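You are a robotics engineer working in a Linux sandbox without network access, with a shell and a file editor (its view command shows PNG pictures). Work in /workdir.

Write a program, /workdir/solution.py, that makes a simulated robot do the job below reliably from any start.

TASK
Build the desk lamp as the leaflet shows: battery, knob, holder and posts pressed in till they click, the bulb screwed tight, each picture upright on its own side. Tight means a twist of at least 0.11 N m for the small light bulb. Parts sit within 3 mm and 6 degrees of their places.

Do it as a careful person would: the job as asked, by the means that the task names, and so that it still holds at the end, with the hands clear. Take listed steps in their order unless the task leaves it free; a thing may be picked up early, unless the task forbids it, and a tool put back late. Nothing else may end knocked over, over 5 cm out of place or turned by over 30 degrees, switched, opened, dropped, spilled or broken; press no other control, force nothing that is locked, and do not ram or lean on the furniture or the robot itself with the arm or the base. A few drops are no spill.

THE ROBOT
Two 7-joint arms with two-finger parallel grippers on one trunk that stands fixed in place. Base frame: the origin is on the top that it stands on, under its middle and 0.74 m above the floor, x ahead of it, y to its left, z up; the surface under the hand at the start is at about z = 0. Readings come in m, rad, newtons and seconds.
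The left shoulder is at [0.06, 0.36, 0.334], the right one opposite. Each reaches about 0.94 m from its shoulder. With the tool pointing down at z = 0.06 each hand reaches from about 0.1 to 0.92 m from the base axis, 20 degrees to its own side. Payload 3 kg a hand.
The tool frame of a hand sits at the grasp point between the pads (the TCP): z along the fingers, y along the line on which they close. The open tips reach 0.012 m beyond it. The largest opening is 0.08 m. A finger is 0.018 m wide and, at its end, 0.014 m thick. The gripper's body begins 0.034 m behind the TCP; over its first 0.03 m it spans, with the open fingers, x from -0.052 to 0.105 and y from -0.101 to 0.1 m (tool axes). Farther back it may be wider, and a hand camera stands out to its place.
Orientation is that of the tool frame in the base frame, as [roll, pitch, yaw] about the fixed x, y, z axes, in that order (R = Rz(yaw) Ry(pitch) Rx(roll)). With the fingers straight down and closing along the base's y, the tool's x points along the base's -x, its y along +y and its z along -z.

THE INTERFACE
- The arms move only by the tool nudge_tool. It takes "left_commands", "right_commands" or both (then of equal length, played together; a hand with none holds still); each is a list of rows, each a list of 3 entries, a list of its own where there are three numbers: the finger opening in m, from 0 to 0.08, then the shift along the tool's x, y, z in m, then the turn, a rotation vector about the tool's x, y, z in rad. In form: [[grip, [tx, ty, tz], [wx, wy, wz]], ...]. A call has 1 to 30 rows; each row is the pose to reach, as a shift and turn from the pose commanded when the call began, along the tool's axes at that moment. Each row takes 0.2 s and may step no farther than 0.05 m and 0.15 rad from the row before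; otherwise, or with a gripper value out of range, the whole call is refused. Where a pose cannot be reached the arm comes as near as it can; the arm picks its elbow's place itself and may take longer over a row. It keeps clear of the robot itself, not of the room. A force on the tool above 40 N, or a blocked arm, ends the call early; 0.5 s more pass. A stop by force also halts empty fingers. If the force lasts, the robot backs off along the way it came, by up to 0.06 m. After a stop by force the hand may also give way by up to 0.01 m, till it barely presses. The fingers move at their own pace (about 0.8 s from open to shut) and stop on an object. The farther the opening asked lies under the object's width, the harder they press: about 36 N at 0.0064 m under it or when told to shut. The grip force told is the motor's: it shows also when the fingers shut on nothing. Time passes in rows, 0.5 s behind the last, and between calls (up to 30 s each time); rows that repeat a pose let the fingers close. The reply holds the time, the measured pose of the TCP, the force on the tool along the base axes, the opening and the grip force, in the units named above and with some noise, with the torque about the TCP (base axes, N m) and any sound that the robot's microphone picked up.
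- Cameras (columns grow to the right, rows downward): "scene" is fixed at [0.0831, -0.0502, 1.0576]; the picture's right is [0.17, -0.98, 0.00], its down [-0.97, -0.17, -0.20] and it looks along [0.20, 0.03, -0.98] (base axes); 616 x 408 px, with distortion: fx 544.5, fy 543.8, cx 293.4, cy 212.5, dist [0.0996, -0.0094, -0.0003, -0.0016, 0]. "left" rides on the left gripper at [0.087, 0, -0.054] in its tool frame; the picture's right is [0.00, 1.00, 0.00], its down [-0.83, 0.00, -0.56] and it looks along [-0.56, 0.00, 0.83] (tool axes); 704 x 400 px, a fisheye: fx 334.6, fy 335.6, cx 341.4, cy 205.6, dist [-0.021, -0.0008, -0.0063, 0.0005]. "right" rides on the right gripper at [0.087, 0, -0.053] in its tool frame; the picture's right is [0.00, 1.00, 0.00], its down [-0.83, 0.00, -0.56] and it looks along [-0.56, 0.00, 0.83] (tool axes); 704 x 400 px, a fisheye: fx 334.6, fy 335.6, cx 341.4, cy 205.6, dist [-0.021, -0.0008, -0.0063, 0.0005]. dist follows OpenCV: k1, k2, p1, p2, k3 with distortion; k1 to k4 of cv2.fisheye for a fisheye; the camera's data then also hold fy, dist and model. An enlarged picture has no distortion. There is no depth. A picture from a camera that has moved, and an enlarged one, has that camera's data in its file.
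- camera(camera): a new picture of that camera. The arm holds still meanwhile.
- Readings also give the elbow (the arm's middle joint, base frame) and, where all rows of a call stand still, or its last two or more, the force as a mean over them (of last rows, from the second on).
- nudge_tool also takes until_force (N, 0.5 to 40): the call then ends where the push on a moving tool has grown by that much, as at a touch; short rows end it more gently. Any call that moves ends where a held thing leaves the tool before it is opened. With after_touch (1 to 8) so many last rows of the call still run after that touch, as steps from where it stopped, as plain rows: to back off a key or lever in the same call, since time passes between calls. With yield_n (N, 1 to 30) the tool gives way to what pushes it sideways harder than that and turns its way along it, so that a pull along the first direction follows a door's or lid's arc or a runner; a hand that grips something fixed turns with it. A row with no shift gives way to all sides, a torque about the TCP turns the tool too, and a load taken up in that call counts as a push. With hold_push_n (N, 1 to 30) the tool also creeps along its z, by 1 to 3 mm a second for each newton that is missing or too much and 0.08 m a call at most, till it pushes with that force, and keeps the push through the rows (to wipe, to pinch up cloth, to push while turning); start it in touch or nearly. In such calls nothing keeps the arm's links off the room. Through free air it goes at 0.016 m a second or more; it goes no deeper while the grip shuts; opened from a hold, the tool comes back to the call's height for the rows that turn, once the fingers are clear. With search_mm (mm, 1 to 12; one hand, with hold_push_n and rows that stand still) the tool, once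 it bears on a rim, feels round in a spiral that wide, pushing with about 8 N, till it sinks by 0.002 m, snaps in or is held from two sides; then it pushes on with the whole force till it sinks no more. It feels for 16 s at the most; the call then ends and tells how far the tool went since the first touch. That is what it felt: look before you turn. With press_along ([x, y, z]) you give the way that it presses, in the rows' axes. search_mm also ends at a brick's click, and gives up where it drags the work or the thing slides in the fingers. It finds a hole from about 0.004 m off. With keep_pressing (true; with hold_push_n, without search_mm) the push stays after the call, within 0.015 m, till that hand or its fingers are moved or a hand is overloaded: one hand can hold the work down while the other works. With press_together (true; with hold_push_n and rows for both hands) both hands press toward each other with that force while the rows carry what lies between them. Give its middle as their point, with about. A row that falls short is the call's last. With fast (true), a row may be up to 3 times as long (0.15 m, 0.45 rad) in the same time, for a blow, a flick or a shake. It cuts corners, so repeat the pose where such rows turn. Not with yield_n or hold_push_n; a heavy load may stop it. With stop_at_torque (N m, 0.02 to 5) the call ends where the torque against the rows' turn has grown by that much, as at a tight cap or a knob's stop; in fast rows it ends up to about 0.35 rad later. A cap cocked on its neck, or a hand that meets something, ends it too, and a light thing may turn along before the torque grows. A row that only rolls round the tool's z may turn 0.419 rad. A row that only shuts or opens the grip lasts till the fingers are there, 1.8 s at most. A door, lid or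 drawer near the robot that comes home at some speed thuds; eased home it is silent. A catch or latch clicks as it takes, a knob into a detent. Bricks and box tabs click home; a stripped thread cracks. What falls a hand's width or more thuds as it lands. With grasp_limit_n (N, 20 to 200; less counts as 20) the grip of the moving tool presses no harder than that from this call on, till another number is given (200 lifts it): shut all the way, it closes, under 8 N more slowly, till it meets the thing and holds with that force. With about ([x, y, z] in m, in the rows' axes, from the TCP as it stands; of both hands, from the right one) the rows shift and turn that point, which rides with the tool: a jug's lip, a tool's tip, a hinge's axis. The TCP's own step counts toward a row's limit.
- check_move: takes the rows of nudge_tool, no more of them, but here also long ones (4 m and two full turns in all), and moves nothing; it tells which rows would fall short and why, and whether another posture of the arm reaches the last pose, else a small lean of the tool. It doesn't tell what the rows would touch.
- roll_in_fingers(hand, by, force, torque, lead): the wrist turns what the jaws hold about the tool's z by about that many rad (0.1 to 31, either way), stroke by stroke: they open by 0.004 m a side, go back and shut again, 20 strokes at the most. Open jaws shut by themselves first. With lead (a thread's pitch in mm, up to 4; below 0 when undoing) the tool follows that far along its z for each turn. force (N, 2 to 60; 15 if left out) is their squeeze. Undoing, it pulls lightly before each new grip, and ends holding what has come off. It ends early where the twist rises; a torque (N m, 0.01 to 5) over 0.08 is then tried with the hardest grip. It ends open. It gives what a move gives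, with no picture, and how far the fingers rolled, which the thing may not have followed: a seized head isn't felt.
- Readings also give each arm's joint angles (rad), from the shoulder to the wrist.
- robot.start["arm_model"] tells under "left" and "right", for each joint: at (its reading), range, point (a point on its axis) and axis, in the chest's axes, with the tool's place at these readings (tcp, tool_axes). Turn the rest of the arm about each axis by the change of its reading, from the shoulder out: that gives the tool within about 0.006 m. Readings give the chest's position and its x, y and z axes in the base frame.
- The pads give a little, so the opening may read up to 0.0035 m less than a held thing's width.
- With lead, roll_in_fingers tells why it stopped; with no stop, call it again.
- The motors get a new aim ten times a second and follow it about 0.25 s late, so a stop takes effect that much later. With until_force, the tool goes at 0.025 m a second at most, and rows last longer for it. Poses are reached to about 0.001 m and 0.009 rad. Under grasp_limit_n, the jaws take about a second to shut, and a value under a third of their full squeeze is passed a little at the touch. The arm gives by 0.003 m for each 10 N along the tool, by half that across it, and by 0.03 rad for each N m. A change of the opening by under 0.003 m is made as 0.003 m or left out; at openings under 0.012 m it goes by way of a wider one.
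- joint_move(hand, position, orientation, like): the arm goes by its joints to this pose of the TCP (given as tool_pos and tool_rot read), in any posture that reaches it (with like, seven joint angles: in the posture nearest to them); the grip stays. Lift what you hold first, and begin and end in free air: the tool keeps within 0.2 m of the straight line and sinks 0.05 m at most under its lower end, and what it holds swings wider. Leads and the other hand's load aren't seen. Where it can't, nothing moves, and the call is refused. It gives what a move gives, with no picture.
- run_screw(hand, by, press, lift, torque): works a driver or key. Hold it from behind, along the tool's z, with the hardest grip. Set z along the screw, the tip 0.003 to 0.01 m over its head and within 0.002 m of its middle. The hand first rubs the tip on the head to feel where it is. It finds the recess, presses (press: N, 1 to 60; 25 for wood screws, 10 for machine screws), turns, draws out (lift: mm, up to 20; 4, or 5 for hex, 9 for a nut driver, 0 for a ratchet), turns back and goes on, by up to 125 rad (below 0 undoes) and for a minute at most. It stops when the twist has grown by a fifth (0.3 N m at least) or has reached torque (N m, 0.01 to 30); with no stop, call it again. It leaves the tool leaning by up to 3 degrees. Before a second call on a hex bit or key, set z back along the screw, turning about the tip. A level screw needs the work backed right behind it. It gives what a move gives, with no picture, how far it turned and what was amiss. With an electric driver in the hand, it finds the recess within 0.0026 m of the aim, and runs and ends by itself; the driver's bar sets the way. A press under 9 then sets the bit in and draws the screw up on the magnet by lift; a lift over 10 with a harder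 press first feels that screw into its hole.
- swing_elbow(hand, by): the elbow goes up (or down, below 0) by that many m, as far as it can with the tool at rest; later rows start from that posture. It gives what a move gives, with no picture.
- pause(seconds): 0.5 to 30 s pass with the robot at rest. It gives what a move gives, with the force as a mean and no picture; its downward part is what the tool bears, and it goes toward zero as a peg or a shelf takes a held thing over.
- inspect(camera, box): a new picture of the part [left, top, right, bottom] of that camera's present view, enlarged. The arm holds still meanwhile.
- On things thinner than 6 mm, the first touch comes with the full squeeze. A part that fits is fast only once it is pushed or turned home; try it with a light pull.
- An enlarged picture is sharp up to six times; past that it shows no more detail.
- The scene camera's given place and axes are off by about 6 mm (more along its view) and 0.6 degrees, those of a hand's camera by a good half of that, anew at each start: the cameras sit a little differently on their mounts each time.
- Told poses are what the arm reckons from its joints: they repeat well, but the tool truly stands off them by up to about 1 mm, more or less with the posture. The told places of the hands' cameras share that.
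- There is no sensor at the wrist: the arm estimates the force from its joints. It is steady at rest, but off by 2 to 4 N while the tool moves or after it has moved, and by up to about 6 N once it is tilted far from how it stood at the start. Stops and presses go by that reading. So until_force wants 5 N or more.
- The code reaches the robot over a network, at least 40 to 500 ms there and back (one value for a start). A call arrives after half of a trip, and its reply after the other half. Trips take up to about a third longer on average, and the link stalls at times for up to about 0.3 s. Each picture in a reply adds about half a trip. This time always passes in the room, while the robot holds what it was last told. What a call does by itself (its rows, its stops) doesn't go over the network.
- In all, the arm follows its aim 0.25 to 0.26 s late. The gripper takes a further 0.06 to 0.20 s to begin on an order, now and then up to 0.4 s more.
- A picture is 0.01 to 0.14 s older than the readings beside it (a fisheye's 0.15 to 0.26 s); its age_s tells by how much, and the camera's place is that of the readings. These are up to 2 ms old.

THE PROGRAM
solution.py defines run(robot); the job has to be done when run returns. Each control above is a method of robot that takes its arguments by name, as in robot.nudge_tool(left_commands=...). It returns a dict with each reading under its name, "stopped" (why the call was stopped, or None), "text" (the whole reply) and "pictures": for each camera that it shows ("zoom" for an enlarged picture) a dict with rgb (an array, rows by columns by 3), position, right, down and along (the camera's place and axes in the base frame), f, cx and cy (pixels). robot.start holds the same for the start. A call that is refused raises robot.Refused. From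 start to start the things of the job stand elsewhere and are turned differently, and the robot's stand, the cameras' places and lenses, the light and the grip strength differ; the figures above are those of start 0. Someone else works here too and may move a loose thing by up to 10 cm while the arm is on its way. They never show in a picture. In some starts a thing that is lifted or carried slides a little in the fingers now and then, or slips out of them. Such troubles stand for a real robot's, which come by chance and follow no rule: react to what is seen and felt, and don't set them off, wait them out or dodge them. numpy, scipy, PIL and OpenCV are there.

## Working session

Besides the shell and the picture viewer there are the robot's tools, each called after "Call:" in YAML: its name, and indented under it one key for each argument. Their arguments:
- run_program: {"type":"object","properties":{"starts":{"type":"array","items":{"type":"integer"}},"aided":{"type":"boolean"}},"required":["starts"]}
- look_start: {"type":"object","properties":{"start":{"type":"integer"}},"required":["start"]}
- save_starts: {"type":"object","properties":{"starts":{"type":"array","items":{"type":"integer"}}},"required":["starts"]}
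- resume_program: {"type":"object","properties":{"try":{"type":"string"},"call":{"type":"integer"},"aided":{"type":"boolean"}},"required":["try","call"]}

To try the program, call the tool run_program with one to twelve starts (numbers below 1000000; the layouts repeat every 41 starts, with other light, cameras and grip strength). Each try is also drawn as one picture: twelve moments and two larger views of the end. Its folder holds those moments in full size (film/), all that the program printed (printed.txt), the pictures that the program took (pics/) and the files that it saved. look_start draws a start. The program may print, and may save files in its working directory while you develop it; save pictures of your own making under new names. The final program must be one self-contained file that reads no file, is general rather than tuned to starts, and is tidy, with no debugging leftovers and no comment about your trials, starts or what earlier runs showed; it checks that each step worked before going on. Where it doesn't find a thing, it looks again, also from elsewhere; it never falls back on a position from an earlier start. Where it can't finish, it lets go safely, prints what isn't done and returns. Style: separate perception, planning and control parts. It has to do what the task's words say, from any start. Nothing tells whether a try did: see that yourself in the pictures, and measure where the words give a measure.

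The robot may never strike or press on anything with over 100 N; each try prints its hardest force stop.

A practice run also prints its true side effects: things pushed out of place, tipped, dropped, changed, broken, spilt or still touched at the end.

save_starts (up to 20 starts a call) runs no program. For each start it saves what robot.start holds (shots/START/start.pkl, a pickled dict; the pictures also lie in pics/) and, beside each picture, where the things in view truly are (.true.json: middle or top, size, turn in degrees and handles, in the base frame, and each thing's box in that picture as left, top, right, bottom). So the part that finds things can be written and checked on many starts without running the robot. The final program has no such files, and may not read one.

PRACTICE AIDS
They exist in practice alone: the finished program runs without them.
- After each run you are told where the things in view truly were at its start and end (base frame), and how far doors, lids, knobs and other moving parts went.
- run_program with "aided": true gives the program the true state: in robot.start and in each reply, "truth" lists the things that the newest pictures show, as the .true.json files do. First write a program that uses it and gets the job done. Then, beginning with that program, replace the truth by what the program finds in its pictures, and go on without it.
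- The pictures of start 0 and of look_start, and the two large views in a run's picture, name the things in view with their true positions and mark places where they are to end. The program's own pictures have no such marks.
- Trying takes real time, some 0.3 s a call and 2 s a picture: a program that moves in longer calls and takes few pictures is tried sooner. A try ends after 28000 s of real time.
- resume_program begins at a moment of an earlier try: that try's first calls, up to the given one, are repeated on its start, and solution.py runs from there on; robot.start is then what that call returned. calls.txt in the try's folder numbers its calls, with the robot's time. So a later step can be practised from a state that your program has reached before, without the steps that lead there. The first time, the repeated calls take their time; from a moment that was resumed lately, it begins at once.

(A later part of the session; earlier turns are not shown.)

```bash
cd /workdir/dev; cat p9_build.py
```

```text
# ======================================================================================
# Control: building the lamp
# ======================================================================================

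TOUCH = 8.0


class Fitting:
    """One attempt to make a held part fast in its seat."""

    PRESS, TIGHT, LEAD, THREAD = 32.0, 0.11, 2.8 * MM, 5 * math.pi
    HOME, MOUTHS = 2.0 * MM, {"click": 1.3 * MM, "screw": 4 * MM, "slide": 5 * MM, "loose": 5 * MM}
    PECKS = 0.8 * MM * np.array([(0, 0), (0, 1), (0, -1), (1, 0), (-1, 0), (0, 2), (0, -2), (0, 0)])

    def __init__(self, crew, scout, part, reach):
        self.crew, self.scout, self.part, self.reach = crew, scout, part, reach
        self.world, self.arm = crew.world, crew.arms[reach.hand]
        self.seat = inv(self.world.things["base"].pose) @ reach.pose
        self.aside = (0.0, 0.0)
        self.clicks_before, self.turned, self.fast, self.tool = crew.link.clicks, 0.0, False, reach.tool

    @property
    def place(self):
        return self.world.things["base"].pose @ self.seat

    @property
    def proud(self):
        return (inv(self.place) @ self.arm.held.pose)[2, 3]

    @property
    def on_rim(self):
        return self.proud > self.part.entry - self.MOUTHS[self.part.fit] and not self.clicked

    @property
    def clicked(self):
        return self.crew.link.clicks > self.clicks_before

    def over(self, height):
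        """The tool pose that holds the part at a height over its seat, or a little aside of it."""
        x, y = self.aside
        return shift(z=height) @ self.place @ shift(x + self.part.draw / 3, y) @ inv(self.arm.load.pose)

    def gauge_panel(self):
        """Measures a panel where its lower end, which is hard to tell from the base's wood, shows against the table.

        Seen edge on, it shows that it has slid, but not how far: that takes a look from the side."""
        near = max(np.array([(35.5, 0, 3), (-35.5, 0, 3)]) * MM, key=lambda end: apply(self.arm.load.pose, end)[0])
        self.arm.glide(self.crew.tactics.backdrop(self.reach, apply(self.arm.load.pose, near)))
        before = self.arm.load.middle
        self.scout.gauge(self.arm.hand)
        if np.linalg.norm(self.arm.load.middle - before) > 0.003:
            self.scout.gauge_across(self.arm.hand)
        self.arm.glide(self.reach.before, 0.015)

    def line_up(self):
        """Brings the part to just over its seat; False if a close look shows that the reach has to be planned anew."""
        arm, part = self.arm, self.part
        self.crew.travel(arm.hand, self.reach.posture)
        if part.fit == "slide":
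            self.gauge_panel()
        for height in (0.016, 0.008):
            self.scout.locate(arm.hand, "base")
            if part.fit != "slide":
                self.scout.gauge(arm.hand)
            distance, angle = gap(self.over(self.reach.short), self.reach.tool)
            if distance > 0.008 or angle > 0.1:
                return False
            if arm.steer(self.over(part.entry + height), until_force=TOUCH):
                arm.rise(0.02)
                raise Setback(f"the {part.name} met something over its seat")
        return True

    def lower(self):
        """Lowers the part till it bears: slowly through the mouth and over the last stretch."""
        entry, end = self.part.entry, self.reach.short - 0.002
        heights = [*np.arange(entry + 0.001, entry - 0.004, -0.0012), *np.arange(entry - 0.005, 0.012, -0.008),
                   *np.arange(min(entry - 0.005, 0.01), end, -0.002), end]
        for _ in range(3):
            rest = [self.over(height) for height in heights if height < self.proud or height == end]
            if not self.arm.play(rest, until_force=TOUCH) or self.part.fit != "slide" or self.on_rim or self.proud < self.HOME:
                return

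    def hook_in(self):
        """Dips one long edge of the battery into its narrow clip, brings it up against that side and rights it there."""
        def tilted(side, across, height, lean):
            edge = shift(y=side * BATTERY.high[1])
            return (self.place @ shift(self.part.draw / 3, side * across * MM, self.part.entry + height * MM)
                    @ edge @ turn(x=-side * lean) @ inv(edge) @ inv(self.arm.load.pose))

        steps = [(-2, 6, 0.1), (-2, 5, 0.2), *[(-2, height, 0.2) for height in (3, 1, -0.5, -2, -2)],
                 *[(across, -2, 0.2) for across in (-1, 0, 1, 1.5, 1.5)], *[(1.5, -2, lean) for lean in (0.15, 0.1, 0.05, 0)]]
        paths = {side: np.array([tilted(side, *step) for step in steps]) for side in (1, -1)}
        rooms = {side: self.crew.planner.hand_room(path, hand_spheres(self.arm.width)).min() for side, path in paths.items()}
        side = max(rooms, key=rooms.get)
        if rooms[side] > 0:
            self.arm.play(paths[side], until_force=2 * TOUCH)
            self.world.move("base", shift(*side * 1.0 * MM * self.place[:3, 1]) @ self.world.things["base"].pose)
            self.arm.steer(self.over(self.proud))

    def find_mouth(self):
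        """Lowers the part; as long as it lands on the rim, lifts it and tries a little aside."""
        for x, y in self.PECKS:
            if self.on_rim:
                self.aside = (2 * x if self.part.fit == "slide" else x, y)
                self.arm.home_in(self.over(self.part.entry + 0.002), self.arm.load.pose[:3, 3])
            self.lower()
            if not self.on_rim:
                return

    def draw_back(self, distance):
        if distance:
            self.arm.glide(shift(*-distance * self.place[:3, 0]) @ self.arm.aim, 0.001)

    def insert(self, second_way):
        """Lowers the part and presses what has to click; the second way is to rub round on the rim for the way in."""
        arm, fit, short = self.arm, self.part.fit, self.reach.short
        if self.part.shape is BATTERY and not second_way:
            self.hook_in()
        self.find_mouth()
        if second_way and fit in ("click", "loose") and self.on_rim:
            arm.play([arm.aim] * 5, hold_push_n=12.0, search_mm=2.5, press_along=(-arm.pose[2, :3]).tolist())
        if fit == "click" and not self.clicked:
            arm.relax()
            self.draw_back(self.part.draw)
            arm.glide(shift(z=short - 0.012 - self.proud) @ arm.aim, 0.0015, until_force=self.PRESS * (0.6 if short else 1))
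        arm.relax()
        if fit in ("click", "loose") and not self.clicked:
            self.scout.gauge(arm.hand)
        if self.on_rim or self.proud > 0.05:
            arm.rise(self.part.entry + 0.012 - self.proud)
            raise Setback(f"the {self.part.name} didn't go in")

    def release(self):
        self.tool, self.fast = self.arm.aim, self.part.fit in ("slide", "loose") or self.part.fit == "click" and self.clicked
        self.world.put(self.part.name, Thing(self.part.shape, self.place), "base")
        self.arm.let_go(self.reach.grasp.opening, shift(z=0.06) @ self.tool)

    def over_globe(self, height=0.0):
        """The tool pose, upright and turned as the hand is now, from which the bulb is screwed."""
        x, y, z = apply(self.place, (0, 0, 0.048 + height))
        return flat_pose(x, y, yaw_of(self.arm.pose @ FINGERS_DOWN), z) @ FINGERS_DOWN

    def come_to_globe(self, height=0.0):
        if self.arm.steer(self.over_globe(height), until_force=2 * TOUCH):
            self.arm.rise(0.05)
            raise Setback("the fingers don't get round the bulb")

    def straddle_globe(self):
        """Brings the open fingers round the globe and back to where a stroke begins; returns that stroke's length."""
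        first, length, blocked = self.crew.tactics.stroke(self.arm.hand, self.arm.joints, self.over_globe(), self.arm.grip)
        self.come_to_globe(0.08 * blocked)
        with suppress(OutOfReach):
            self.arm.glide(self.over_globe(0.08 * blocked) @ turn(z=first))
        self.come_to_globe()
        return length

    def screw(self):
        """Runs the bulb down its thread, then tightens it under a push that keeps the light base from turning along."""
        arm, stopped, firm = self.arm, False, 0
        arm.grip = 0.05
        arm.steer(self.over_globe(0.04))
        while not stopped and (free_run := self.THREAD - 1.2 - self.turned) > 0.1:
            rolled, stopped = arm.roll(min(self.straddle_globe(), free_run), self.TIGHT, self.LEAD)
            self.turned += rolled
        for _ in range(14):
            angle = min(self.straddle_globe(), 0.37)
            firm = firm + 1 if arm.wring(angle, squeeze=28.0, push=13.0) > 2 * self.TIGHT else 0
            self.turned += angle
            self.fast = firm >= (1 if self.turned > self.THREAD + 0.2 else 4)
            if self.fast:
                break
        arm.rise(0.06)

    def press_home(self):
        """Presses a part that is all but in its seat down with a fingertip."""
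        arm, tool = self.arm, self.tool
        tip = np.array([np.clip(-0.3 * tool[2, 0], -0.009, 0.009), 0.005, 0.012])
        on_top = shift(*apply(self.place, (self.part.draw, 0, self.part.shape.high[2])) - apply(tool, tip)) @ tool
        arm.steer(shift(z=0.04) @ on_top)
        arm.set_grip(0.0)
        arm.steer(shift(z=-0.002) @ on_top, until_force=TOUCH)
        self.draw_back(2 * self.part.draw)
        arm.steer(shift(z=-0.014) @ arm.aim, 0.002, until_force=self.PRESS if self.part.fit == "click" else 12.0)
        arm.rise(0.05)
        arm.set_grip(0.04)
        self.fast = self.clicked

    def make_sure(self):
        """Screws or presses the part home unless it is fast, and looks at it in its seat; tells whether it is home."""
        arm, part = self.arm, self.part
        for _ in range(3):
            if not self.fast:
                self.crew.return_to(arm.hand, shift(z=0.06) @ self.tool, self.reach.posture)
                self.scout.locate(arm.hand, "base")
                self.screw() if part.fit == "screw" else self.press_home()
            self.scout.locate(arm.hand, "base")
            proud = self.scout.confirm(arm.hand, part.name)
            down = proud < self.HOME or self.turned > 0.9 * self.THREAD
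            if {"click": self.clicked, "screw": self.fast and down}.get(part.fit, down):
                return True
            self.fast = False
        self.world.put(part.name, Thing(part.shape, shift(z=proud) @ self.place))
        return False


class Builder:
    """Brings part after part from where it lies to its seat."""

    PATIENCE, STEPS_A_PART, FUMBLES = 16, 60, 4

    def __init__(self, robot):
        self.crew = Crew(robot)
        self.scout = Scout(self.crew)
        self.world, self.tactics, self.arms = self.crew.world, self.crew.tactics, self.crew.arms
        self.to_do, self.fumbles, self.source, self.berths, self.fitting = list(STEPS), 0, None, {}, None

    @property
    def holder(self):
        """The arm that holds a part, or None."""
        return next((arm for arm in self.arms.values() if arm.part), None)

    def close_on(self, arm, part, grasp, pose):
        """Goes straight in to the grasp, shuts the fingers and makes sure that the part is between them."""
        tool = pose @ grasp.pose
        arm.grip = grasp.opening
        if arm.steer(tool @ shift(z=-0.035), until_force=TOUCH) or arm.steer(tool, 0.003, until_force=TOUCH):
            grazed = gap(arm.pose, tool)[0] < 0.0025
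            arm.glide(arm.aim @ shift(z=-0.001 if grazed else -0.04))
            if not grazed:
                raise Lost(part.name, "or something else was in the fingers' way")
        arm.set_grip(0.0)
        arm.link.rest()
        if not max(grasp.width - 0.0036, arm.EMPTY) < arm.width < grasp.width + 0.002:
            arm.let_go(grasp.opening, tool @ shift(z=-0.06))
            raise Lost(part.name, "didn't come to lie between the fingers")
        in_hand = inv(arm.pose) @ pose
        in_hand[1, 3] -= apply(in_hand, grasp.pose[:3, 3])[1]
        arm.hold(part, in_hand)

    def pick(self, part, reach):
        """Picks the part up, unless a close look shows that the reach has to be planned anew."""
        arm = self.arms[reach.hand]
        self.crew.travel(reach.hand, reach.posture)
        arm.set_grip(reach.grasp.gape)
        self.scout.locate(reach.hand, part.name)
        pose = self.world.things[part.name].pose
        distance, angle = gap(pose @ reach.grasp.pose, reach.tool)
        if distance < 0.005 and angle < 0.1 and self.tactics.feasible([replace(reach, pose=pose)], [part.name]):
            self.close_on(arm, part, reach.grasp, pose)
            self.source, self.fumbles = (pose, self.world.carriers[part.name]), 0
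            self.world.take(part.name)
            arm.rise(0.045, 0.012)

    def put_down(self, part, reach):
        arm = self.arms[reach.hand]
        self.crew.travel(reach.hand, reach.posture)
        self.scout.gauge(reach.hand)
        if gap(reach.pose @ inv(arm.load.pose), reach.pose @ reach.grasp.pose)[0] > 0.004:
            return
        arm.steer(shift(z=reach.short - 0.5 * MM) @ reach.pose @ inv(arm.load.pose), until_force=6.0)
        self.world.put(part.name, Thing(part.shape, reach.pose), self.source[1] if reach.pose is self.source[0] else None)
        arm.let_go(reach.grasp.opening, arm.aim @ shift(z=-0.06))
        arm.set_grip(reach.grasp.gape)
        self.scout.locate(reach.hand, part.name)

    def hand_over(self, part, give, take):
        giver, taker = self.arms[give.hand], self.arms[take.hand]
        self.crew.travel(give.hand, give.posture)
        giver.steer(give.tool)
        self.crew.travel(take.hand, take.posture, alone=False)
        taker.set_grip(take.grasp.gape)
        self.scout.gauge(give.hand)
        view = self.crew.look(take.hand, grown(giver.held, 0.008))
        pose, match = in_fingers(view, giver.held, giver.pose, IN_OTHER_HAND)
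        pose = pose if match > 0.3 else giver.held.pose
        distance, angle = gap(pose @ take.grasp.pose, take.tool)
        giver.load.pose = inv(giver.pose) @ pose
        if distance < 0.008 and angle < 0.12 and self.tactics.clearance(giver.grasp, take.grasp) > 2 * MM:
            self.close_on(taker, part, take.grasp, pose)
            giver.let_go(give.grasp.opening, giver.aim @ shift(z=-0.06))

    def seat(self, part, reach):
        """Lines the part up over its seat, lowers it in and lets go."""
        fitting = Fitting(self.crew, self.scout, part, reach)
        self.fitting, self.berths["base"] = fitting, fitting.seat
        if fitting.line_up():
            fitting.insert(second_way=self.fumbles % 2 == 1)
            fitting.release()

    def shove(self, name, reach, push):
        """Pushes a thing along the table with open fingers, unless a close look shows that it stands elsewhere."""
        arm = self.arms[reach.hand]
        self.crew.travel(reach.hand, reach.posture)
        arm.set_grip(arm.WIDE)
        self.scout.locate(reach.hand, name)
        pose = self.world.things[name].pose
        if gap(pose @ reach.grasp.pose, reach.tool)[0] > 0.005:
            return
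        arm.set_grip(reach.grasp.opening)
        if arm.steer(reach.tool, until_force=TOUCH):
            arm.rise(0.06)
            self.tactics.tried.append(reach)
            raise Setback(f"the fingers don't get down beside the {name}")
        arm.glide(shift(*push + 0.009 * unit(push)) @ arm.aim, 0.003, until_force=20.0)
        pushed = max((arm.pose[:3, 3] - reach.tool[:3, 3]) @ unit(push) - 0.009, 0.0)
        self.world.move(name, shift(*pushed * unit(push)) @ pose)
        self.tactics.leeway[name] -= pushed
        arm.glide(shift(*-0.006 * unit(push)) @ arm.aim)
        arm.rise(0.06)
        arm.set_grip(arm.WIDE)
        self.scout.locate(reach.hand, name)

    def way_down(self, arm, finals):
        """A reach that lays the arm's load down: where it can be taken further, or back, or at least on a free place."""
        load = arm.part, arm.hand, arm.grasp
        return (self.tactics.resting_place(*load, finals) or cheapest(self.tactics.laying(*load, [self.source[0]]))
                or self.tactics.last_resort(*load))

    def advance(self, part):
        """Takes the part one step toward its seat; after too many setbacks with one grasp, it is laid down for a new one."""
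        arm, finals = self.holder, self.tactics.final_grasps(part)
        if arm is None:
            step, reaches = self.pick, [self.tactics.pick(part, self.world.things[part.name].pose, finals).reach]
            if reaches[0] is None and (shove := self.tactics.shove(part)):
                return self.shove(*shove)
        elif self.fumbles < self.FUMBLES and (ways := self.tactics.seatings(part, arm.hand, [arm.grasp])):
            step, reaches = self.seat, [min(ways, key=lambda way: way.cost + 0.7 * joint_span(arm.joints, way.posture))]
        elif self.fumbles < self.FUMBLES and (meeting := self.tactics.meeting(part, arm.hand, arm.grasp, finals)):
            step, reaches = self.hand_over, meeting
        else:
            step, reaches = self.put_down, [self.way_down(arm, finals)]
        if reaches[0] is None:
            raise Setback(f"there is no way on with the {part.name}")
        try:
            step(part, *reaches)
        except Setback:
            self.tactics.tried += reaches
            raise

    def is_seated(self, part):
        return self.world.carriers.get(part.name) == "base"

    def fit(self, part):
        """Works at one part till it is seated; looks over the table again when things go astray or setbacks pile up."""
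        self.tactics.tried, self.berths = [], {}
        if carrier := self.world.carriers[part.name]:
            self.berths[carrier] = inv(self.world.things[carrier].pose) @ self.world.things[part.name].pose
        setbacks, doubtful = 0, False
        for _ in range(self.STEPS_A_PART):
            try:
                if self.world.astray or doubtful:
                    doubtful = False
                    self.scout.resurvey(part, self.berths)
                if not self.is_seated(part):
                    self.advance(part)
                elif self.fitting.make_sure():
                    return
                else:
                    raise Setback(f"the {part.name} stands proud")
            except Setback as setback:
                print(f"Setback: {setback}")
                setbacks += 5 if isinstance(setback, NotFound) else 1
                self.fumbles += 1
                doubtful = setbacks % 4 == 3
                if isinstance(setback, Lost) and not (self.holder and setback.name == part.name):
                    self.world.astray.add(setback.name)
                if setbacks >= self.PATIENCE:
                    break
        raise Setback(f"the {part.name} couldn't be fitted")

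    def build(self):
        for attempts_left in (2, 1, 0):
            try:
                self.scout.survey()
                break
            except Setback as setback:
                print(f"Setback: {setback}")
                if not attempts_left:
                    raise
        while self.to_do:
            self.fit(self.to_do[0])
            self.to_do.pop(0)

    def withdraw(self):
        """Lays down whatever is still held, if need be right where it is, and takes both hands clear."""
        for _ in range(3):
            with suppress(Setback):
                if (arm := self.holder) and (reach := self.way_down(arm, self.tactics.final_grasps(arm.part))):
                    self.put_down(arm.part, reach)
        if arm := self.holder:
            with suppress(Setback):
                arm.glide(shift(z=-arm.pose[2, 3]) @ arm.aim, until_force=6.0)
            with suppress(Setback):
                arm.let_go(arm.WIDE, shift(z=0.06) @ arm.aim)
        for hand in 2 * HANDS:
            with suppress(Setback):
                self.crew.park(hand)


def run(robot):
    builder = Builder(robot)
    try:
        builder.build()
        print("The lamp is built.")
    except Exception as trouble:
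        print(f"Stopped: {trouble}. Not fitted: {', '.join(part.name for part in builder.to_do)}.")
    builder.withdraw()
```

```bash
cd /workdir; for s in 0 2 8 14 15 16 18 19; do echo == $s; grep -n -i "proud\|setback\|click" runs/033_start$s/log.txt | cut -c1-170| head -30; done
```

```text
== 0
110:     after hook proud 8.6
112:     after lower proud 6.3
== 2
85:     after hook proud 8.4
87:     after lower proud 7.9
== 8
89:     after hook proud 8.2
91:     after lower proud 6.8
== 14
87:     after hook proud 8.8
97:     after lower proud 7.8
== 15
85:     after hook proud 8.6
87:     after lower proud 6.4
== 16
86:     after hook proud 8.8
92:     after lower proud 8.0
== 18
88:     after hook proud 8.9
96:     after lower proud 9.6
102:     after lower proud 10.0
108:     after lower proud 7.0
== 19
90:     after hook proud 8.3
92:     after lower proud 5.4
```

```bash
cd /workdir/dev; cat p6_moves.py
```

```text
# ======================================================================================
# Planning: the parts, how each may be held, and the way from where it lies to its seat
# ======================================================================================

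@dataclass
class Grasp:
    """The tool's pose in a part's frame, the part's width between the pads, and the cost of a poor hold."""
    pose: np.ndarray
    width: float
    handicap: float = 0.0

    @property
    def opening(self):
        return min(self.width + 0.011, 0.08)

    @property
    def gape(self):
        """The opening at which the fingers leave the camera a clear view of the part."""
        return max(self.opening, 0.06)


@dataclass
class Part:
    """`seats` are equally right poses on the base; the part first meets its place `entry` above them.

    It may be let go `short` over its seat, to be pressed home with a fingertip. Once in the mouth,
    it is drawn back along its x by `draw`, so that what juts out ahead clears the rim."""
    name: str
    shape: Shape
    seats: list
    grasps: list
    entry: float
    fit: str = "loose"
    short: float = 0.0
    draw: float = 0.0


def pinches(height, width, turns, pitches, rolls=(0,), yaw=0, back=0, handicap=0.0):
    """Grasps at a height on a part's axis: turned about it in steps, pitched, rolled and drawn back (mm, degrees)."""
    return [Grasp(shift(z=height * MM) @ turn(z=math.radians(yaw + 360 * k / turns)) @ FINGERS_DOWN
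                  @ turn(y=math.radians(pitch)) @ turn(z=math.radians(roll)) @ shift(z=-back * MM), width * MM, handicap)
            for k in range(turns) for pitch in pitches for roll in rolls]


def by_top_end(width, turns):
    """Grasps on the upper end of a post or a panel: deep ones, and shallow ones for where the palm has no room."""
    return pinches(92, width, turns, (0, 15, -15)) + pinches(100, width, turns, (0, 15, -15), handicap=1.5)


def seats(x, y, z, turns, yaw=0.0):
    return [flat_pose(x * MM, y * MM, yaw + 2 * math.pi * k / turns, z * MM) for k in range(turns)]


def panel(name, x, y):
    by_edges = [grasp for height in (50, 30, 70) for grasp in pinches(height, 71, 2, (90, -90), yaw=90, back=9)]
    return Part(name, PANELS[name], seats(x, LAMP_AXIS_Y + y, DECK, 2, math.pi / 2 if x else 0.0),
                by_top_end(3, 2) + by_edges, 110 * MM, "slide")


SIDEWAYS, UPSIDE_DOWN = (60, 75, 90, 105, 120, -60, -75, -90, -105, -120), (180, 160, -160)
POST_NAMES = [f"post {k + 1}" for k in range(4)]
STEPS = [
    Part("battery", BATTERY, seats(CLIP_X, CONTROLS_Y, DECK, 1),
         pinches(14, 26.5, 2, (0, 10, -10, 20, -20, 30)) + pinches(17.5, 48.5, 2, (0, 12, -12, 25), yaw=90)
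         + pinches(22, 26.5, 2, (0,), handicap=4.0) + pinches(7, 48.5, 2, UPSIDE_DOWN + SIDEWAYS, yaw=90, back=4),
         10 * MM, "click", 3 * MM, 2.4 * MM),
    Part("knob", KNOB, seats(SHAFT_X, CONTROLS_Y, 24.5, 12),
         pinches(14, 23.6, 12, (0, 25, -20)) + pinches(3, 23.6, 12, UPSIDE_DOWN + SIDEWAYS), 11 * MM, "click", 8 * MM),
    Part("holder", HOLDER, seats(0, LAMP_AXIS_Y, DECK, 4),
         pinches(23, 28, 24, (0,)) + pinches(0, 28, 24, UPSIDE_DOWN + SIDEWAYS) + pinches(13, 28, 24, SIDEWAYS)
         + pinches(7.5, 37, 24, (90,), (90, -90)), 11 * MM, "click", 8 * MM),
    Part("bulb", BULB, seats(0, LAMP_AXIS_Y, DECK + 10.7, 12),
         pinches(46, 35, 12, (0,)) + pinches(7, 13.4, 24, SIDEWAYS) + pinches(43.5, 35, 24, SIDEWAYS, (0, 20, -20)),
         15 * MM, "screw"),
    *[Part(name, POST, seats(x, y, DECK, 4),
           by_top_end(16, 4) + [grasp for height in (55, 30, 70) for grasp in pinches(height, 16, 4, SIDEWAYS)], 11 * MM, "click", 8 * MM)
      for name, (x, y) in zip(POST_NAMES, POST_HOLES)],
    panel("tree", 0, 40), panel("rocket", -40, 0), panel("star", 40, 0), panel("heart", 0, -40),
    Part("roof", ROOF, seats(0, LAMP_AXIS_Y, DECK + 110, 4), pinches(19.5, 18, 12, (0,)) + pinches(22.5, 18, 12, (25, -20)), 9 * MM)]


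@dataclass
class Reach:
    """A way for a hand to bring a grasp to a part's pose, or to `short` over it.

    The arm goes by its joints to `posture`, where the tool stands at `before`, and then straight on."""
    hand: str
    grasp: Grasp
    pose: np.ndarray
    before: np.ndarray
    short: float = 0.0
    posture: np.ndarray = None
    cost: float = math.inf

    @property
    def tool(self):
        return shift(z=self.short) @ self.pose @ self.grasp.pose


@dataclass
class Choice:
    """A reach to pick a part up, with the cost of the whole way to its seat and the changes of grasp on that way."""
    reach: Reach = None
    cost: float = math.inf
    changes: float = math.inf


def cheapest(options):
    return min(options, key=lambda option: option.cost, default=None)


def camera_pose(target, distance, azimuth, slant):
    """A camera that faces the target along the azimuth, slanted from straight down."""
    return shift(*target) @ turn(z=azimuth) @ turn(y=-slant) @ shift(z=distance) @ FINGERS_DOWN @ turn(z=math.pi / 2)


class Tactics:
    """Chooses grasps, seats, places to hand a part over or to lay it down, and places to look from.

    `tried` lists reaches that have failed; `leeway` tells how far things may yet be pushed aside."""

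    STAND_OFF, HOVER, STROKE = 0.06, 0.035, 1.9
    LENS = np.array([0.087, 0.0, -0.054])

    def __init__(self, planner):
        self.planner, self.world = planner, planner.world
        self.parked = {hand: planner.body(hand, planner.homes[hand], hand_spheres(0.08))[0] for hand in HANDS}
        self.tried, self.leeway = [], {"base": math.inf, "stand": 0.04, "rack": 0.04}

    def dislike(self, hand, tool):
        """The cost of reaching over to the other arm's side, and of doing again what has failed before."""
        across = -np.sign(self.planner.chains[hand].shoulder[1]) * tool[1, 3]
        repeats = sum(failed.hand == hand and np.abs(failed.tool - tool).max() < 0.05 for failed in self.tried)
        return 10 * max(0.0, across - 0.08) + 1.5 * repeats

    def feasible(self, reaches, skip=(), alone=True):
        """Those of the reaches that are free, with their postures and costs filled in."""
        out = []
        for reach in reaches:
            reach.cost = math.inf
        for hand, width in sorted({(reach.hand, reach.grasp.width) for reach in reaches}):
            group = [reach for reach in reaches if (reach.hand, reach.grasp.width) == (hand, width)]
            balls = np.vstack([hand_spheres(group[0].grasp.opening), finger_spheres(width)])
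            paths = np.array([np.linspace(reach.before, reach.tool, 5) for reach in group])
            room = self.planner.hand_room(paths.reshape(-1, 4, 4), balls, skip).reshape(-1, 5).min(1)
            free = np.flatnonzero(room > 0.5 * MM)
            postures, costs = self.planner.postures(hand, paths[free, ::2], self.parked[OTHER[hand]] if alone else None)
            for k, posture, cost in zip(free, postures, costs):
                group[k].posture = posture[0]
                group[k].cost = cost + 1.5 * max(0.0, 1 - room[k] / 0.012) + self.dislike(hand, group[k].tool)
            out += [reach for reach in group if math.isfinite(reach.cost)]
        return sorted(out, key=lambda reach: reach.cost)

    def hidden_share(self, eye, thing):
        """How much of a thing is hidden from the eye by others."""
        points = (thing.corners + thing.middle) / 2
        return np.any([other.hides(eye, points) for other in self.world.others() if other.pose is not thing.pose], axis=0).mean()

    def lift_needed(self, tool, grasp, ground=0.0):
        """By how much the open fingers at a tool pose have to be raised to clear the ground."""
        tips = box(0.018, grasp.opening + 0.028, (0, 0.012))
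        return max(0.0, ground + 1.5 * MM - apply(tool, tips)[:, 2].min())

    def picks(self, part, pose):
        """The ways to take hold of a part that rests at a pose, the fingers drawn back where the ground is near."""
        reaches, lowest = [], apply(pose, part.shape.points)[:, 2].min()
        for grasp in part.grasps:
            tool = pose @ grasp.pose
            if tool[2, 2] > -0.8 or abs(tool[2, 1]) > 0.45:
                continue
            back = self.lift_needed(tool, grasp, lowest + MM if lowest > 0.01 else 0.0) / -tool[2, 2]
            if back < min(0.008, 0.0105 - apply(inv(grasp.pose), part.shape.points)[:, 2].min()):
                grasp = replace(grasp, pose=grasp.pose @ shift(z=-back))
                reaches += [Reach(hand, grasp, pose, pose @ grasp.pose @ shift(z=-self.STAND_OFF)) for hand in HANDS]
        reaches = self.feasible(reaches, [part.name])
        for reach in reaches:
            reach.cost += 2.5 * lean_of(reach.tool @ FINGERS_DOWN) + reach.grasp.handicap
            reach.cost += 2 * self.hidden_share(apply(reach.before, self.LENS), Thing(part.shape, pose))
        return sorted(reaches, key=lambda reach: reach.cost)

    def seatings(self, part, hand, grasps):
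        """The ways in which a hand could seat the part by one of the grasps, or set it in to be pressed home."""
        upright = [grasp for grasp in grasps if lean_of(grasp.pose @ FINGERS_DOWN) < 0.6]
        poses = [self.world.things["base"].pose @ seat for seat in part.seats]
        reaches = self.feasible([Reach(hand, grasp, pose, shift(z=part.entry + self.HOVER) @ pose @ grasp.pose, short)
                                 for grasp in upright for pose in poses for short in {0.0, part.short}], [part.name])
        for reach in reaches:
            reach.cost += (4 if part.fit == "screw" else 1) * lean_of(reach.tool @ FINGERS_DOWN) + 3 * (reach.short > 0)
        return sorted(reaches, key=lambda reach: reach.cost)

    def backdrop(self, reach, end):
        """The tool pose nearest to a reach's start at which the camera sees a point of the load against bare table."""
        eye = apply(reach.before, self.LENS)
        rays = apply(reach.before, end + box(0.04, 0.008, 0)) - eye
        behind = np.linspace(eye + rays, eye + rays * eye[2] / -rays[:, 2:], 12).reshape(-1, 3)
        steps = np.arange(-0.18, 0.19, 0.03)
        shifts = np.array([shift(x, y) for x in steps for y in steps])
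        bare = room_to_boxes(carry(shifts, np.c_[behind, np.full(len(behind), 0.012)]), self.world.boxes()) > 0
        raised = reach.before @ inv(reach.grasp.pose)
        options = self.feasible([Reach(reach.hand, reach.grasp, by @ raised, reach.before) for by in shifts[bare]])
        best = min(options, key=lambda option: option.cost + 30 * gap(option.tool, reach.before)[0], default=None)
        return best.tool if best else reach.before

    def stroke(self, hand, joints, axis, opening):
        """The best free arc through which a hand can turn about its own axis.

        Returns the angle at which it begins, counted from the tool pose `axis`, its length,
        and whether the hand has to rise over something to get there."""
        middle, step = self.planner.chains[hand].roll_to(joints, 0.0), 0.05
        angles = np.arange(np.clip(middle - 1.6, -3.0, 0), np.clip(middle + 1.4, 0.01, 3.0), step)
        room = self.planner.hand_room(axis @ np.array([turn(z=a) for a in angles]), hand_spheres(opening), ["bulb"])
        free = room >= min(0.004, room[np.argmin(np.abs(angles))])
        arcs = [(angles[a], angles[b - 1]) for a, b in np.flatnonzero(np.diff(np.r_[False, free, False])).reshape(-1, 2)]
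        first, last = max(arcs, key=lambda arc: min(arc[1] - arc[0], self.STROKE) + 0.5 * (arc[0] - step < 0 < arc[1] + step))
        length = float(np.clip(last - first, 0.1, self.STROKE))
        return max(first, min(middle - length / 2, last - length)), length, not first - step < 0 < last + step

    def clearance(self, one, other):
        """The least room between two hands on one part, as each of them comes to its grasp, shuts, opens and leaves."""
        shut, swept = [], []
        for grasp in (one, other):
            path = np.array([grasp.pose @ shift(z=-back) for back in np.linspace(0, self.STAND_OFF, 6)])
            shut.append(carry(path[:1], hand_spheres(grasp.width))[0])
            swept.append(np.vstack([*carry(path, finger_spheres(grasp.opening)), *carry(path[-1:], finger_spheres(grasp.gape))]))
        return min(room_between(shut[0], np.vstack([shut[1], swept[1]])), room_between(shut[1], swept[0]))

    def partners(self, held, grasps):
        """Those grasps that the other hand can come to while the part is held by `held`, with the room at its palm."""
        giver = carry(held.pose[None], hand_spheres(held.opening))[0]
        rooms = [(grasp, room_between(carry(grasp.pose[None], PALM_SPHERES), giver)[0]) for grasp in grasps]
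        return [(grasp, room) for grasp, room in rooms if room > 0.005 and self.clearance(held, grasp) > 3 * MM]

    def final_grasps(self, part):
        """For each hand, the part's grasps by which it could seat it."""
        return {hand: list({id(r.grasp): r.grasp for r in self.seatings(part, hand, part.grasps)}.values()) for hand in HANDS}

    def pick(self, part, pose, finals):
        """The best way to pick a part up, going by what it takes from there to its seat."""
        best = Choice()
        for reach in self.picks(part, pose) if any(finals.values()) else []:
            if best.cost < reach.cost:
                break
            if seating := cheapest(self.seatings(part, reach.hand, [reach.grasp])):
                choice = Choice(reach, reach.cost + seating.cost, 0)
            elif partners := self.partners(reach.grasp, finals[OTHER[reach.hand]]):
                choice = Choice(reach, reach.cost + 4 - 30 * min(max(room for _, room in partners), 0.025), 1)
            else:
                choice = Choice(reach, reach.cost + 8, 2) if self.world.carriers.get(part.name) is None else best
            best = cheapest([best, choice])
        return best

    def meeting(self, part, giver, held, finals):
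        """Where two hands can pass a part: the giver's reach and the taker's, or None."""
        taker = OTHER[giver]
        places = [shift(x, y, z) @ turn(z=yaw) @ turn(y=tilt) for z in (0.17, 0.23, 0.3) for x in (0.3, 0.38, 0.46)
                  for y in (-0.06, 0.06) for yaw in (0, 0.5, -0.5) for tilt in (0, -0.4)]
        partners = self.partners(held, finals[taker])
        for grasp, _ in sorted(partners, key=lambda p: -min(p[1], 0.025) - 0.02 * abs(p[0].pose[:3, 1] @ held.pose[:3, 1]))[:3]:
            along = {giver: held.pose[:3, 2], taker: grasp.pose[:3, 2]}
            across = unit(along["right"] - along["left"])
            ahead = unit(np.cross(across, 1e-3 * held.pose[:3, 0] - along["right"] - along["left"]))
            frame = shift(*grasp.pose[:3, 3])
            frame[:3, :3] = np.c_[ahead, across, np.cross(ahead, across)]
            pairs = [[Reach(hand, g, place @ inv(frame), place @ inv(frame) @ g.pose @ shift(z=-self.STAND_OFF))
                      for hand, g in ((giver, held), (taker, grasp))] for place in places]
            self.feasible([reach for pair in pairs for reach in pair], [part.name], alone=False)
            for give, take in sorted(pairs, key=lambda pair: pair[0].cost + pair[1].cost + 5 * pair[1].tool[2, 3]):
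                if math.isfinite(give.cost + take.cost) and self._apart(give, take):
                    return give, take
        return None

    def _apart(self, *reaches):
        """Whether two arms keep their links off each other at the ends of their reaches."""
        bodies, links = [], []
        for reach in reaches:
            chain = self.planner.chains[reach.hand]
            q = chain.solve(reach.tool[None], reach.posture)[0]
            bodies.append(self.planner.body(reach.hand, q, PALM_SPHERES))
            links.append(chain.spheres_at(q))
        return min(room_between(links[0], bodies[1])[0], room_between(links[1], bodies[0])[0]) > 0.03

    def laying(self, part, hand, held, poses):
        """The ways to lay the held part down at one of the poses, or to let it go just over it."""
        over = shift(z=self.HOVER + 0.7 * part.shape.radius)
        reaches = [Reach(hand, held, pose, over @ pose @ held.pose, self.lift_needed(pose @ held.pose, held)) for pose in poses]
        return self.feasible([reach for reach in reaches if reach.short < 0.008], [part.name])

    def free_spots(self, part):
        """Places on the table with room for the part, the best first."""
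        spots = np.array([(x, y, 0.012, 0.0) for x in np.arange(0.16, 0.58, 0.03) for y in np.arange(-0.3, 0.36, 0.03)])
        room = room_to_boxes(spots[:, None], self.world.boxes([part.name]), 0.2) - part.shape.radius
        merit = np.minimum(room, 0.06) - 0.1 * np.linalg.norm(spots[:, :2] - (0.36, 0.0), axis=1)
        return [spots[k, :2] for k in np.argsort(-merit) if room[k] > 0.008]

    def resting_place(self, part, hand, held, finals):
        """A free place on the table from which the held part can be taken further, or None."""
        spins = np.array([turn(z=k * math.pi / 12) for k in range(24)])
        rests = (np.array(TUMBLES[part.shape])[:, None] @ spins).reshape(-1, 4, 4)
        rests = rests[np.abs((rests[:, 2, :3] @ part.shape.points.T).min(1) + rests[:, 2, 3]) < 0.3 * MM]
        steepest = rests[np.argmin((rests @ held.pose)[:, 2, 2])]
        rests = [turn(z=k * math.pi / 4) @ steepest for k in range(8) if (steepest @ held.pose)[2, 2] < -0.75]
        for spot in self.free_spots(part)[:12]:
            poses = [shift(*(spot - apply(rest, part.shape.middle)[:2])) @ rest for rest in rests]
            for reach in self.laying(part, hand, held, poses):
                if self.pick(part, reach.pose, finals).changes < 2:
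                    return reach
        return None

    def last_resort(self, part, hand, held):
        """A free place on the table for the held part just as it hangs in the fingers, from which it falls least; or None."""
        hung = [turn(z=k * math.pi / 4) @ FINGERS_DOWN @ turn(y=pitch) @ inv(held.pose) for k in range(8) for pitch in (0, 0.5, -0.5)]
        hung = [shift(*-apply(pose, part.shape.middle)[:2], -apply(pose, part.shape.points)[:, 2].min()) @ pose for pose in hung]
        for spot in self.free_spots(part)[:12]:
            if reaches := self.laying(part, hand, held, [shift(*spot) @ pose for pose in hung]):
                return min(reaches, key=lambda reach: reach.cost + 100 * apply(reach.pose, part.shape.middle)[2])
        return None

    def pushing(self, name, side, distance):
        """How open fingers can push a thing along from one of its sides: the reach to the push's start and the shift, or None."""
        thing, group = self.world.things[name], [name, *self.world.riders(name)]
        facing, (depth, breadth) = turn(z=side * math.pi / 2), np.roll(thing.shape.high[:2], side)
        way, span = (thing.pose @ facing)[:3, 0], min(0.7 * breadth, 0.07)
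        sweep = np.array([shift(*way * distance * share) for share in np.linspace(0, 1.1, 6)])
        room = room_to_boxes(carry(sweep, thing_spheres(thing)), self.world.boxes(group))
        if room.min() < min(0.002, room[0] - 0.002):
            return None
        places = [shift(-depth - 0.018 - 0.01 * lean, along, 0.018) @ turn(y=-lean) for lean in (0, 0.3)
                  for along in np.unique(np.linspace(-1, 1, 5) * min(breadth - span / 2 - 0.02, 0.035))]
        grasps = [Grasp(facing @ place @ turn(z=flip) @ FINGERS_DOWN, span) for place in places for flip in (0, math.pi)]
        starts = self.feasible([Reach(hand, grasp, thing.pose, shift(z=0.06) @ thing.pose @ grasp.pose)
                                for hand in HANDS for grasp in grasps])
        ends = [Reach(start.hand, start.grasp, shift(*way * (distance + 0.009)) @ thing.pose, start.tool) for start in starts]
        if not self.feasible(ends, group):
            return None
        return min(zip(starts, ends), key=lambda pair: pair[0].cost + pair[1].cost)[0], way * distance

    def shove(self, part):
        """The best push that makes room to pick and fit the part: what to push, the reach and the shift; or None."""
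        world, options = self.world, []
        for name, side, distance in itertools.product(self.leeway, range(4), (0.02, 0.035, 0.05, 0.075, 0.1)):
            if distance < self.leeway[name] and (push := self.pushing(name, side, distance)):
                before = world.things[name].pose
                world.move(name, shift(*push[1]) @ before)
                gain = self.pick(part, world.things[part.name].pose, self.final_grasps(part))
                options.append((gain.cost + 0.3 * push[0].cost + 10 * distance, name, *push))
                world.move(name, before)
        cost, *best = min(options, key=lambda option: option[0], default=(math.inf,))
        return best if math.isfinite(cost) else None

    def vantages(self, hand, cameras, mount, balls, other=None):
        """Those camera poses that the hand can take up, as (cost, camera pose, posture)."""
        tools, other = np.array(cameras) @ inv(mount), self.parked[OTHER[hand]] if other is None else other
        free = np.flatnonzero((self.planner.hand_room(tools, balls) > 0.03) & (room_between(carry(tools, balls), other) > 0.05))
        postures, costs = self.planner.postures(hand, tools[free, None], other)
        return [(cost, cameras[k], q[0]) for k, q, cost in zip(free, postures, costs) if math.isfinite(cost)]
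```

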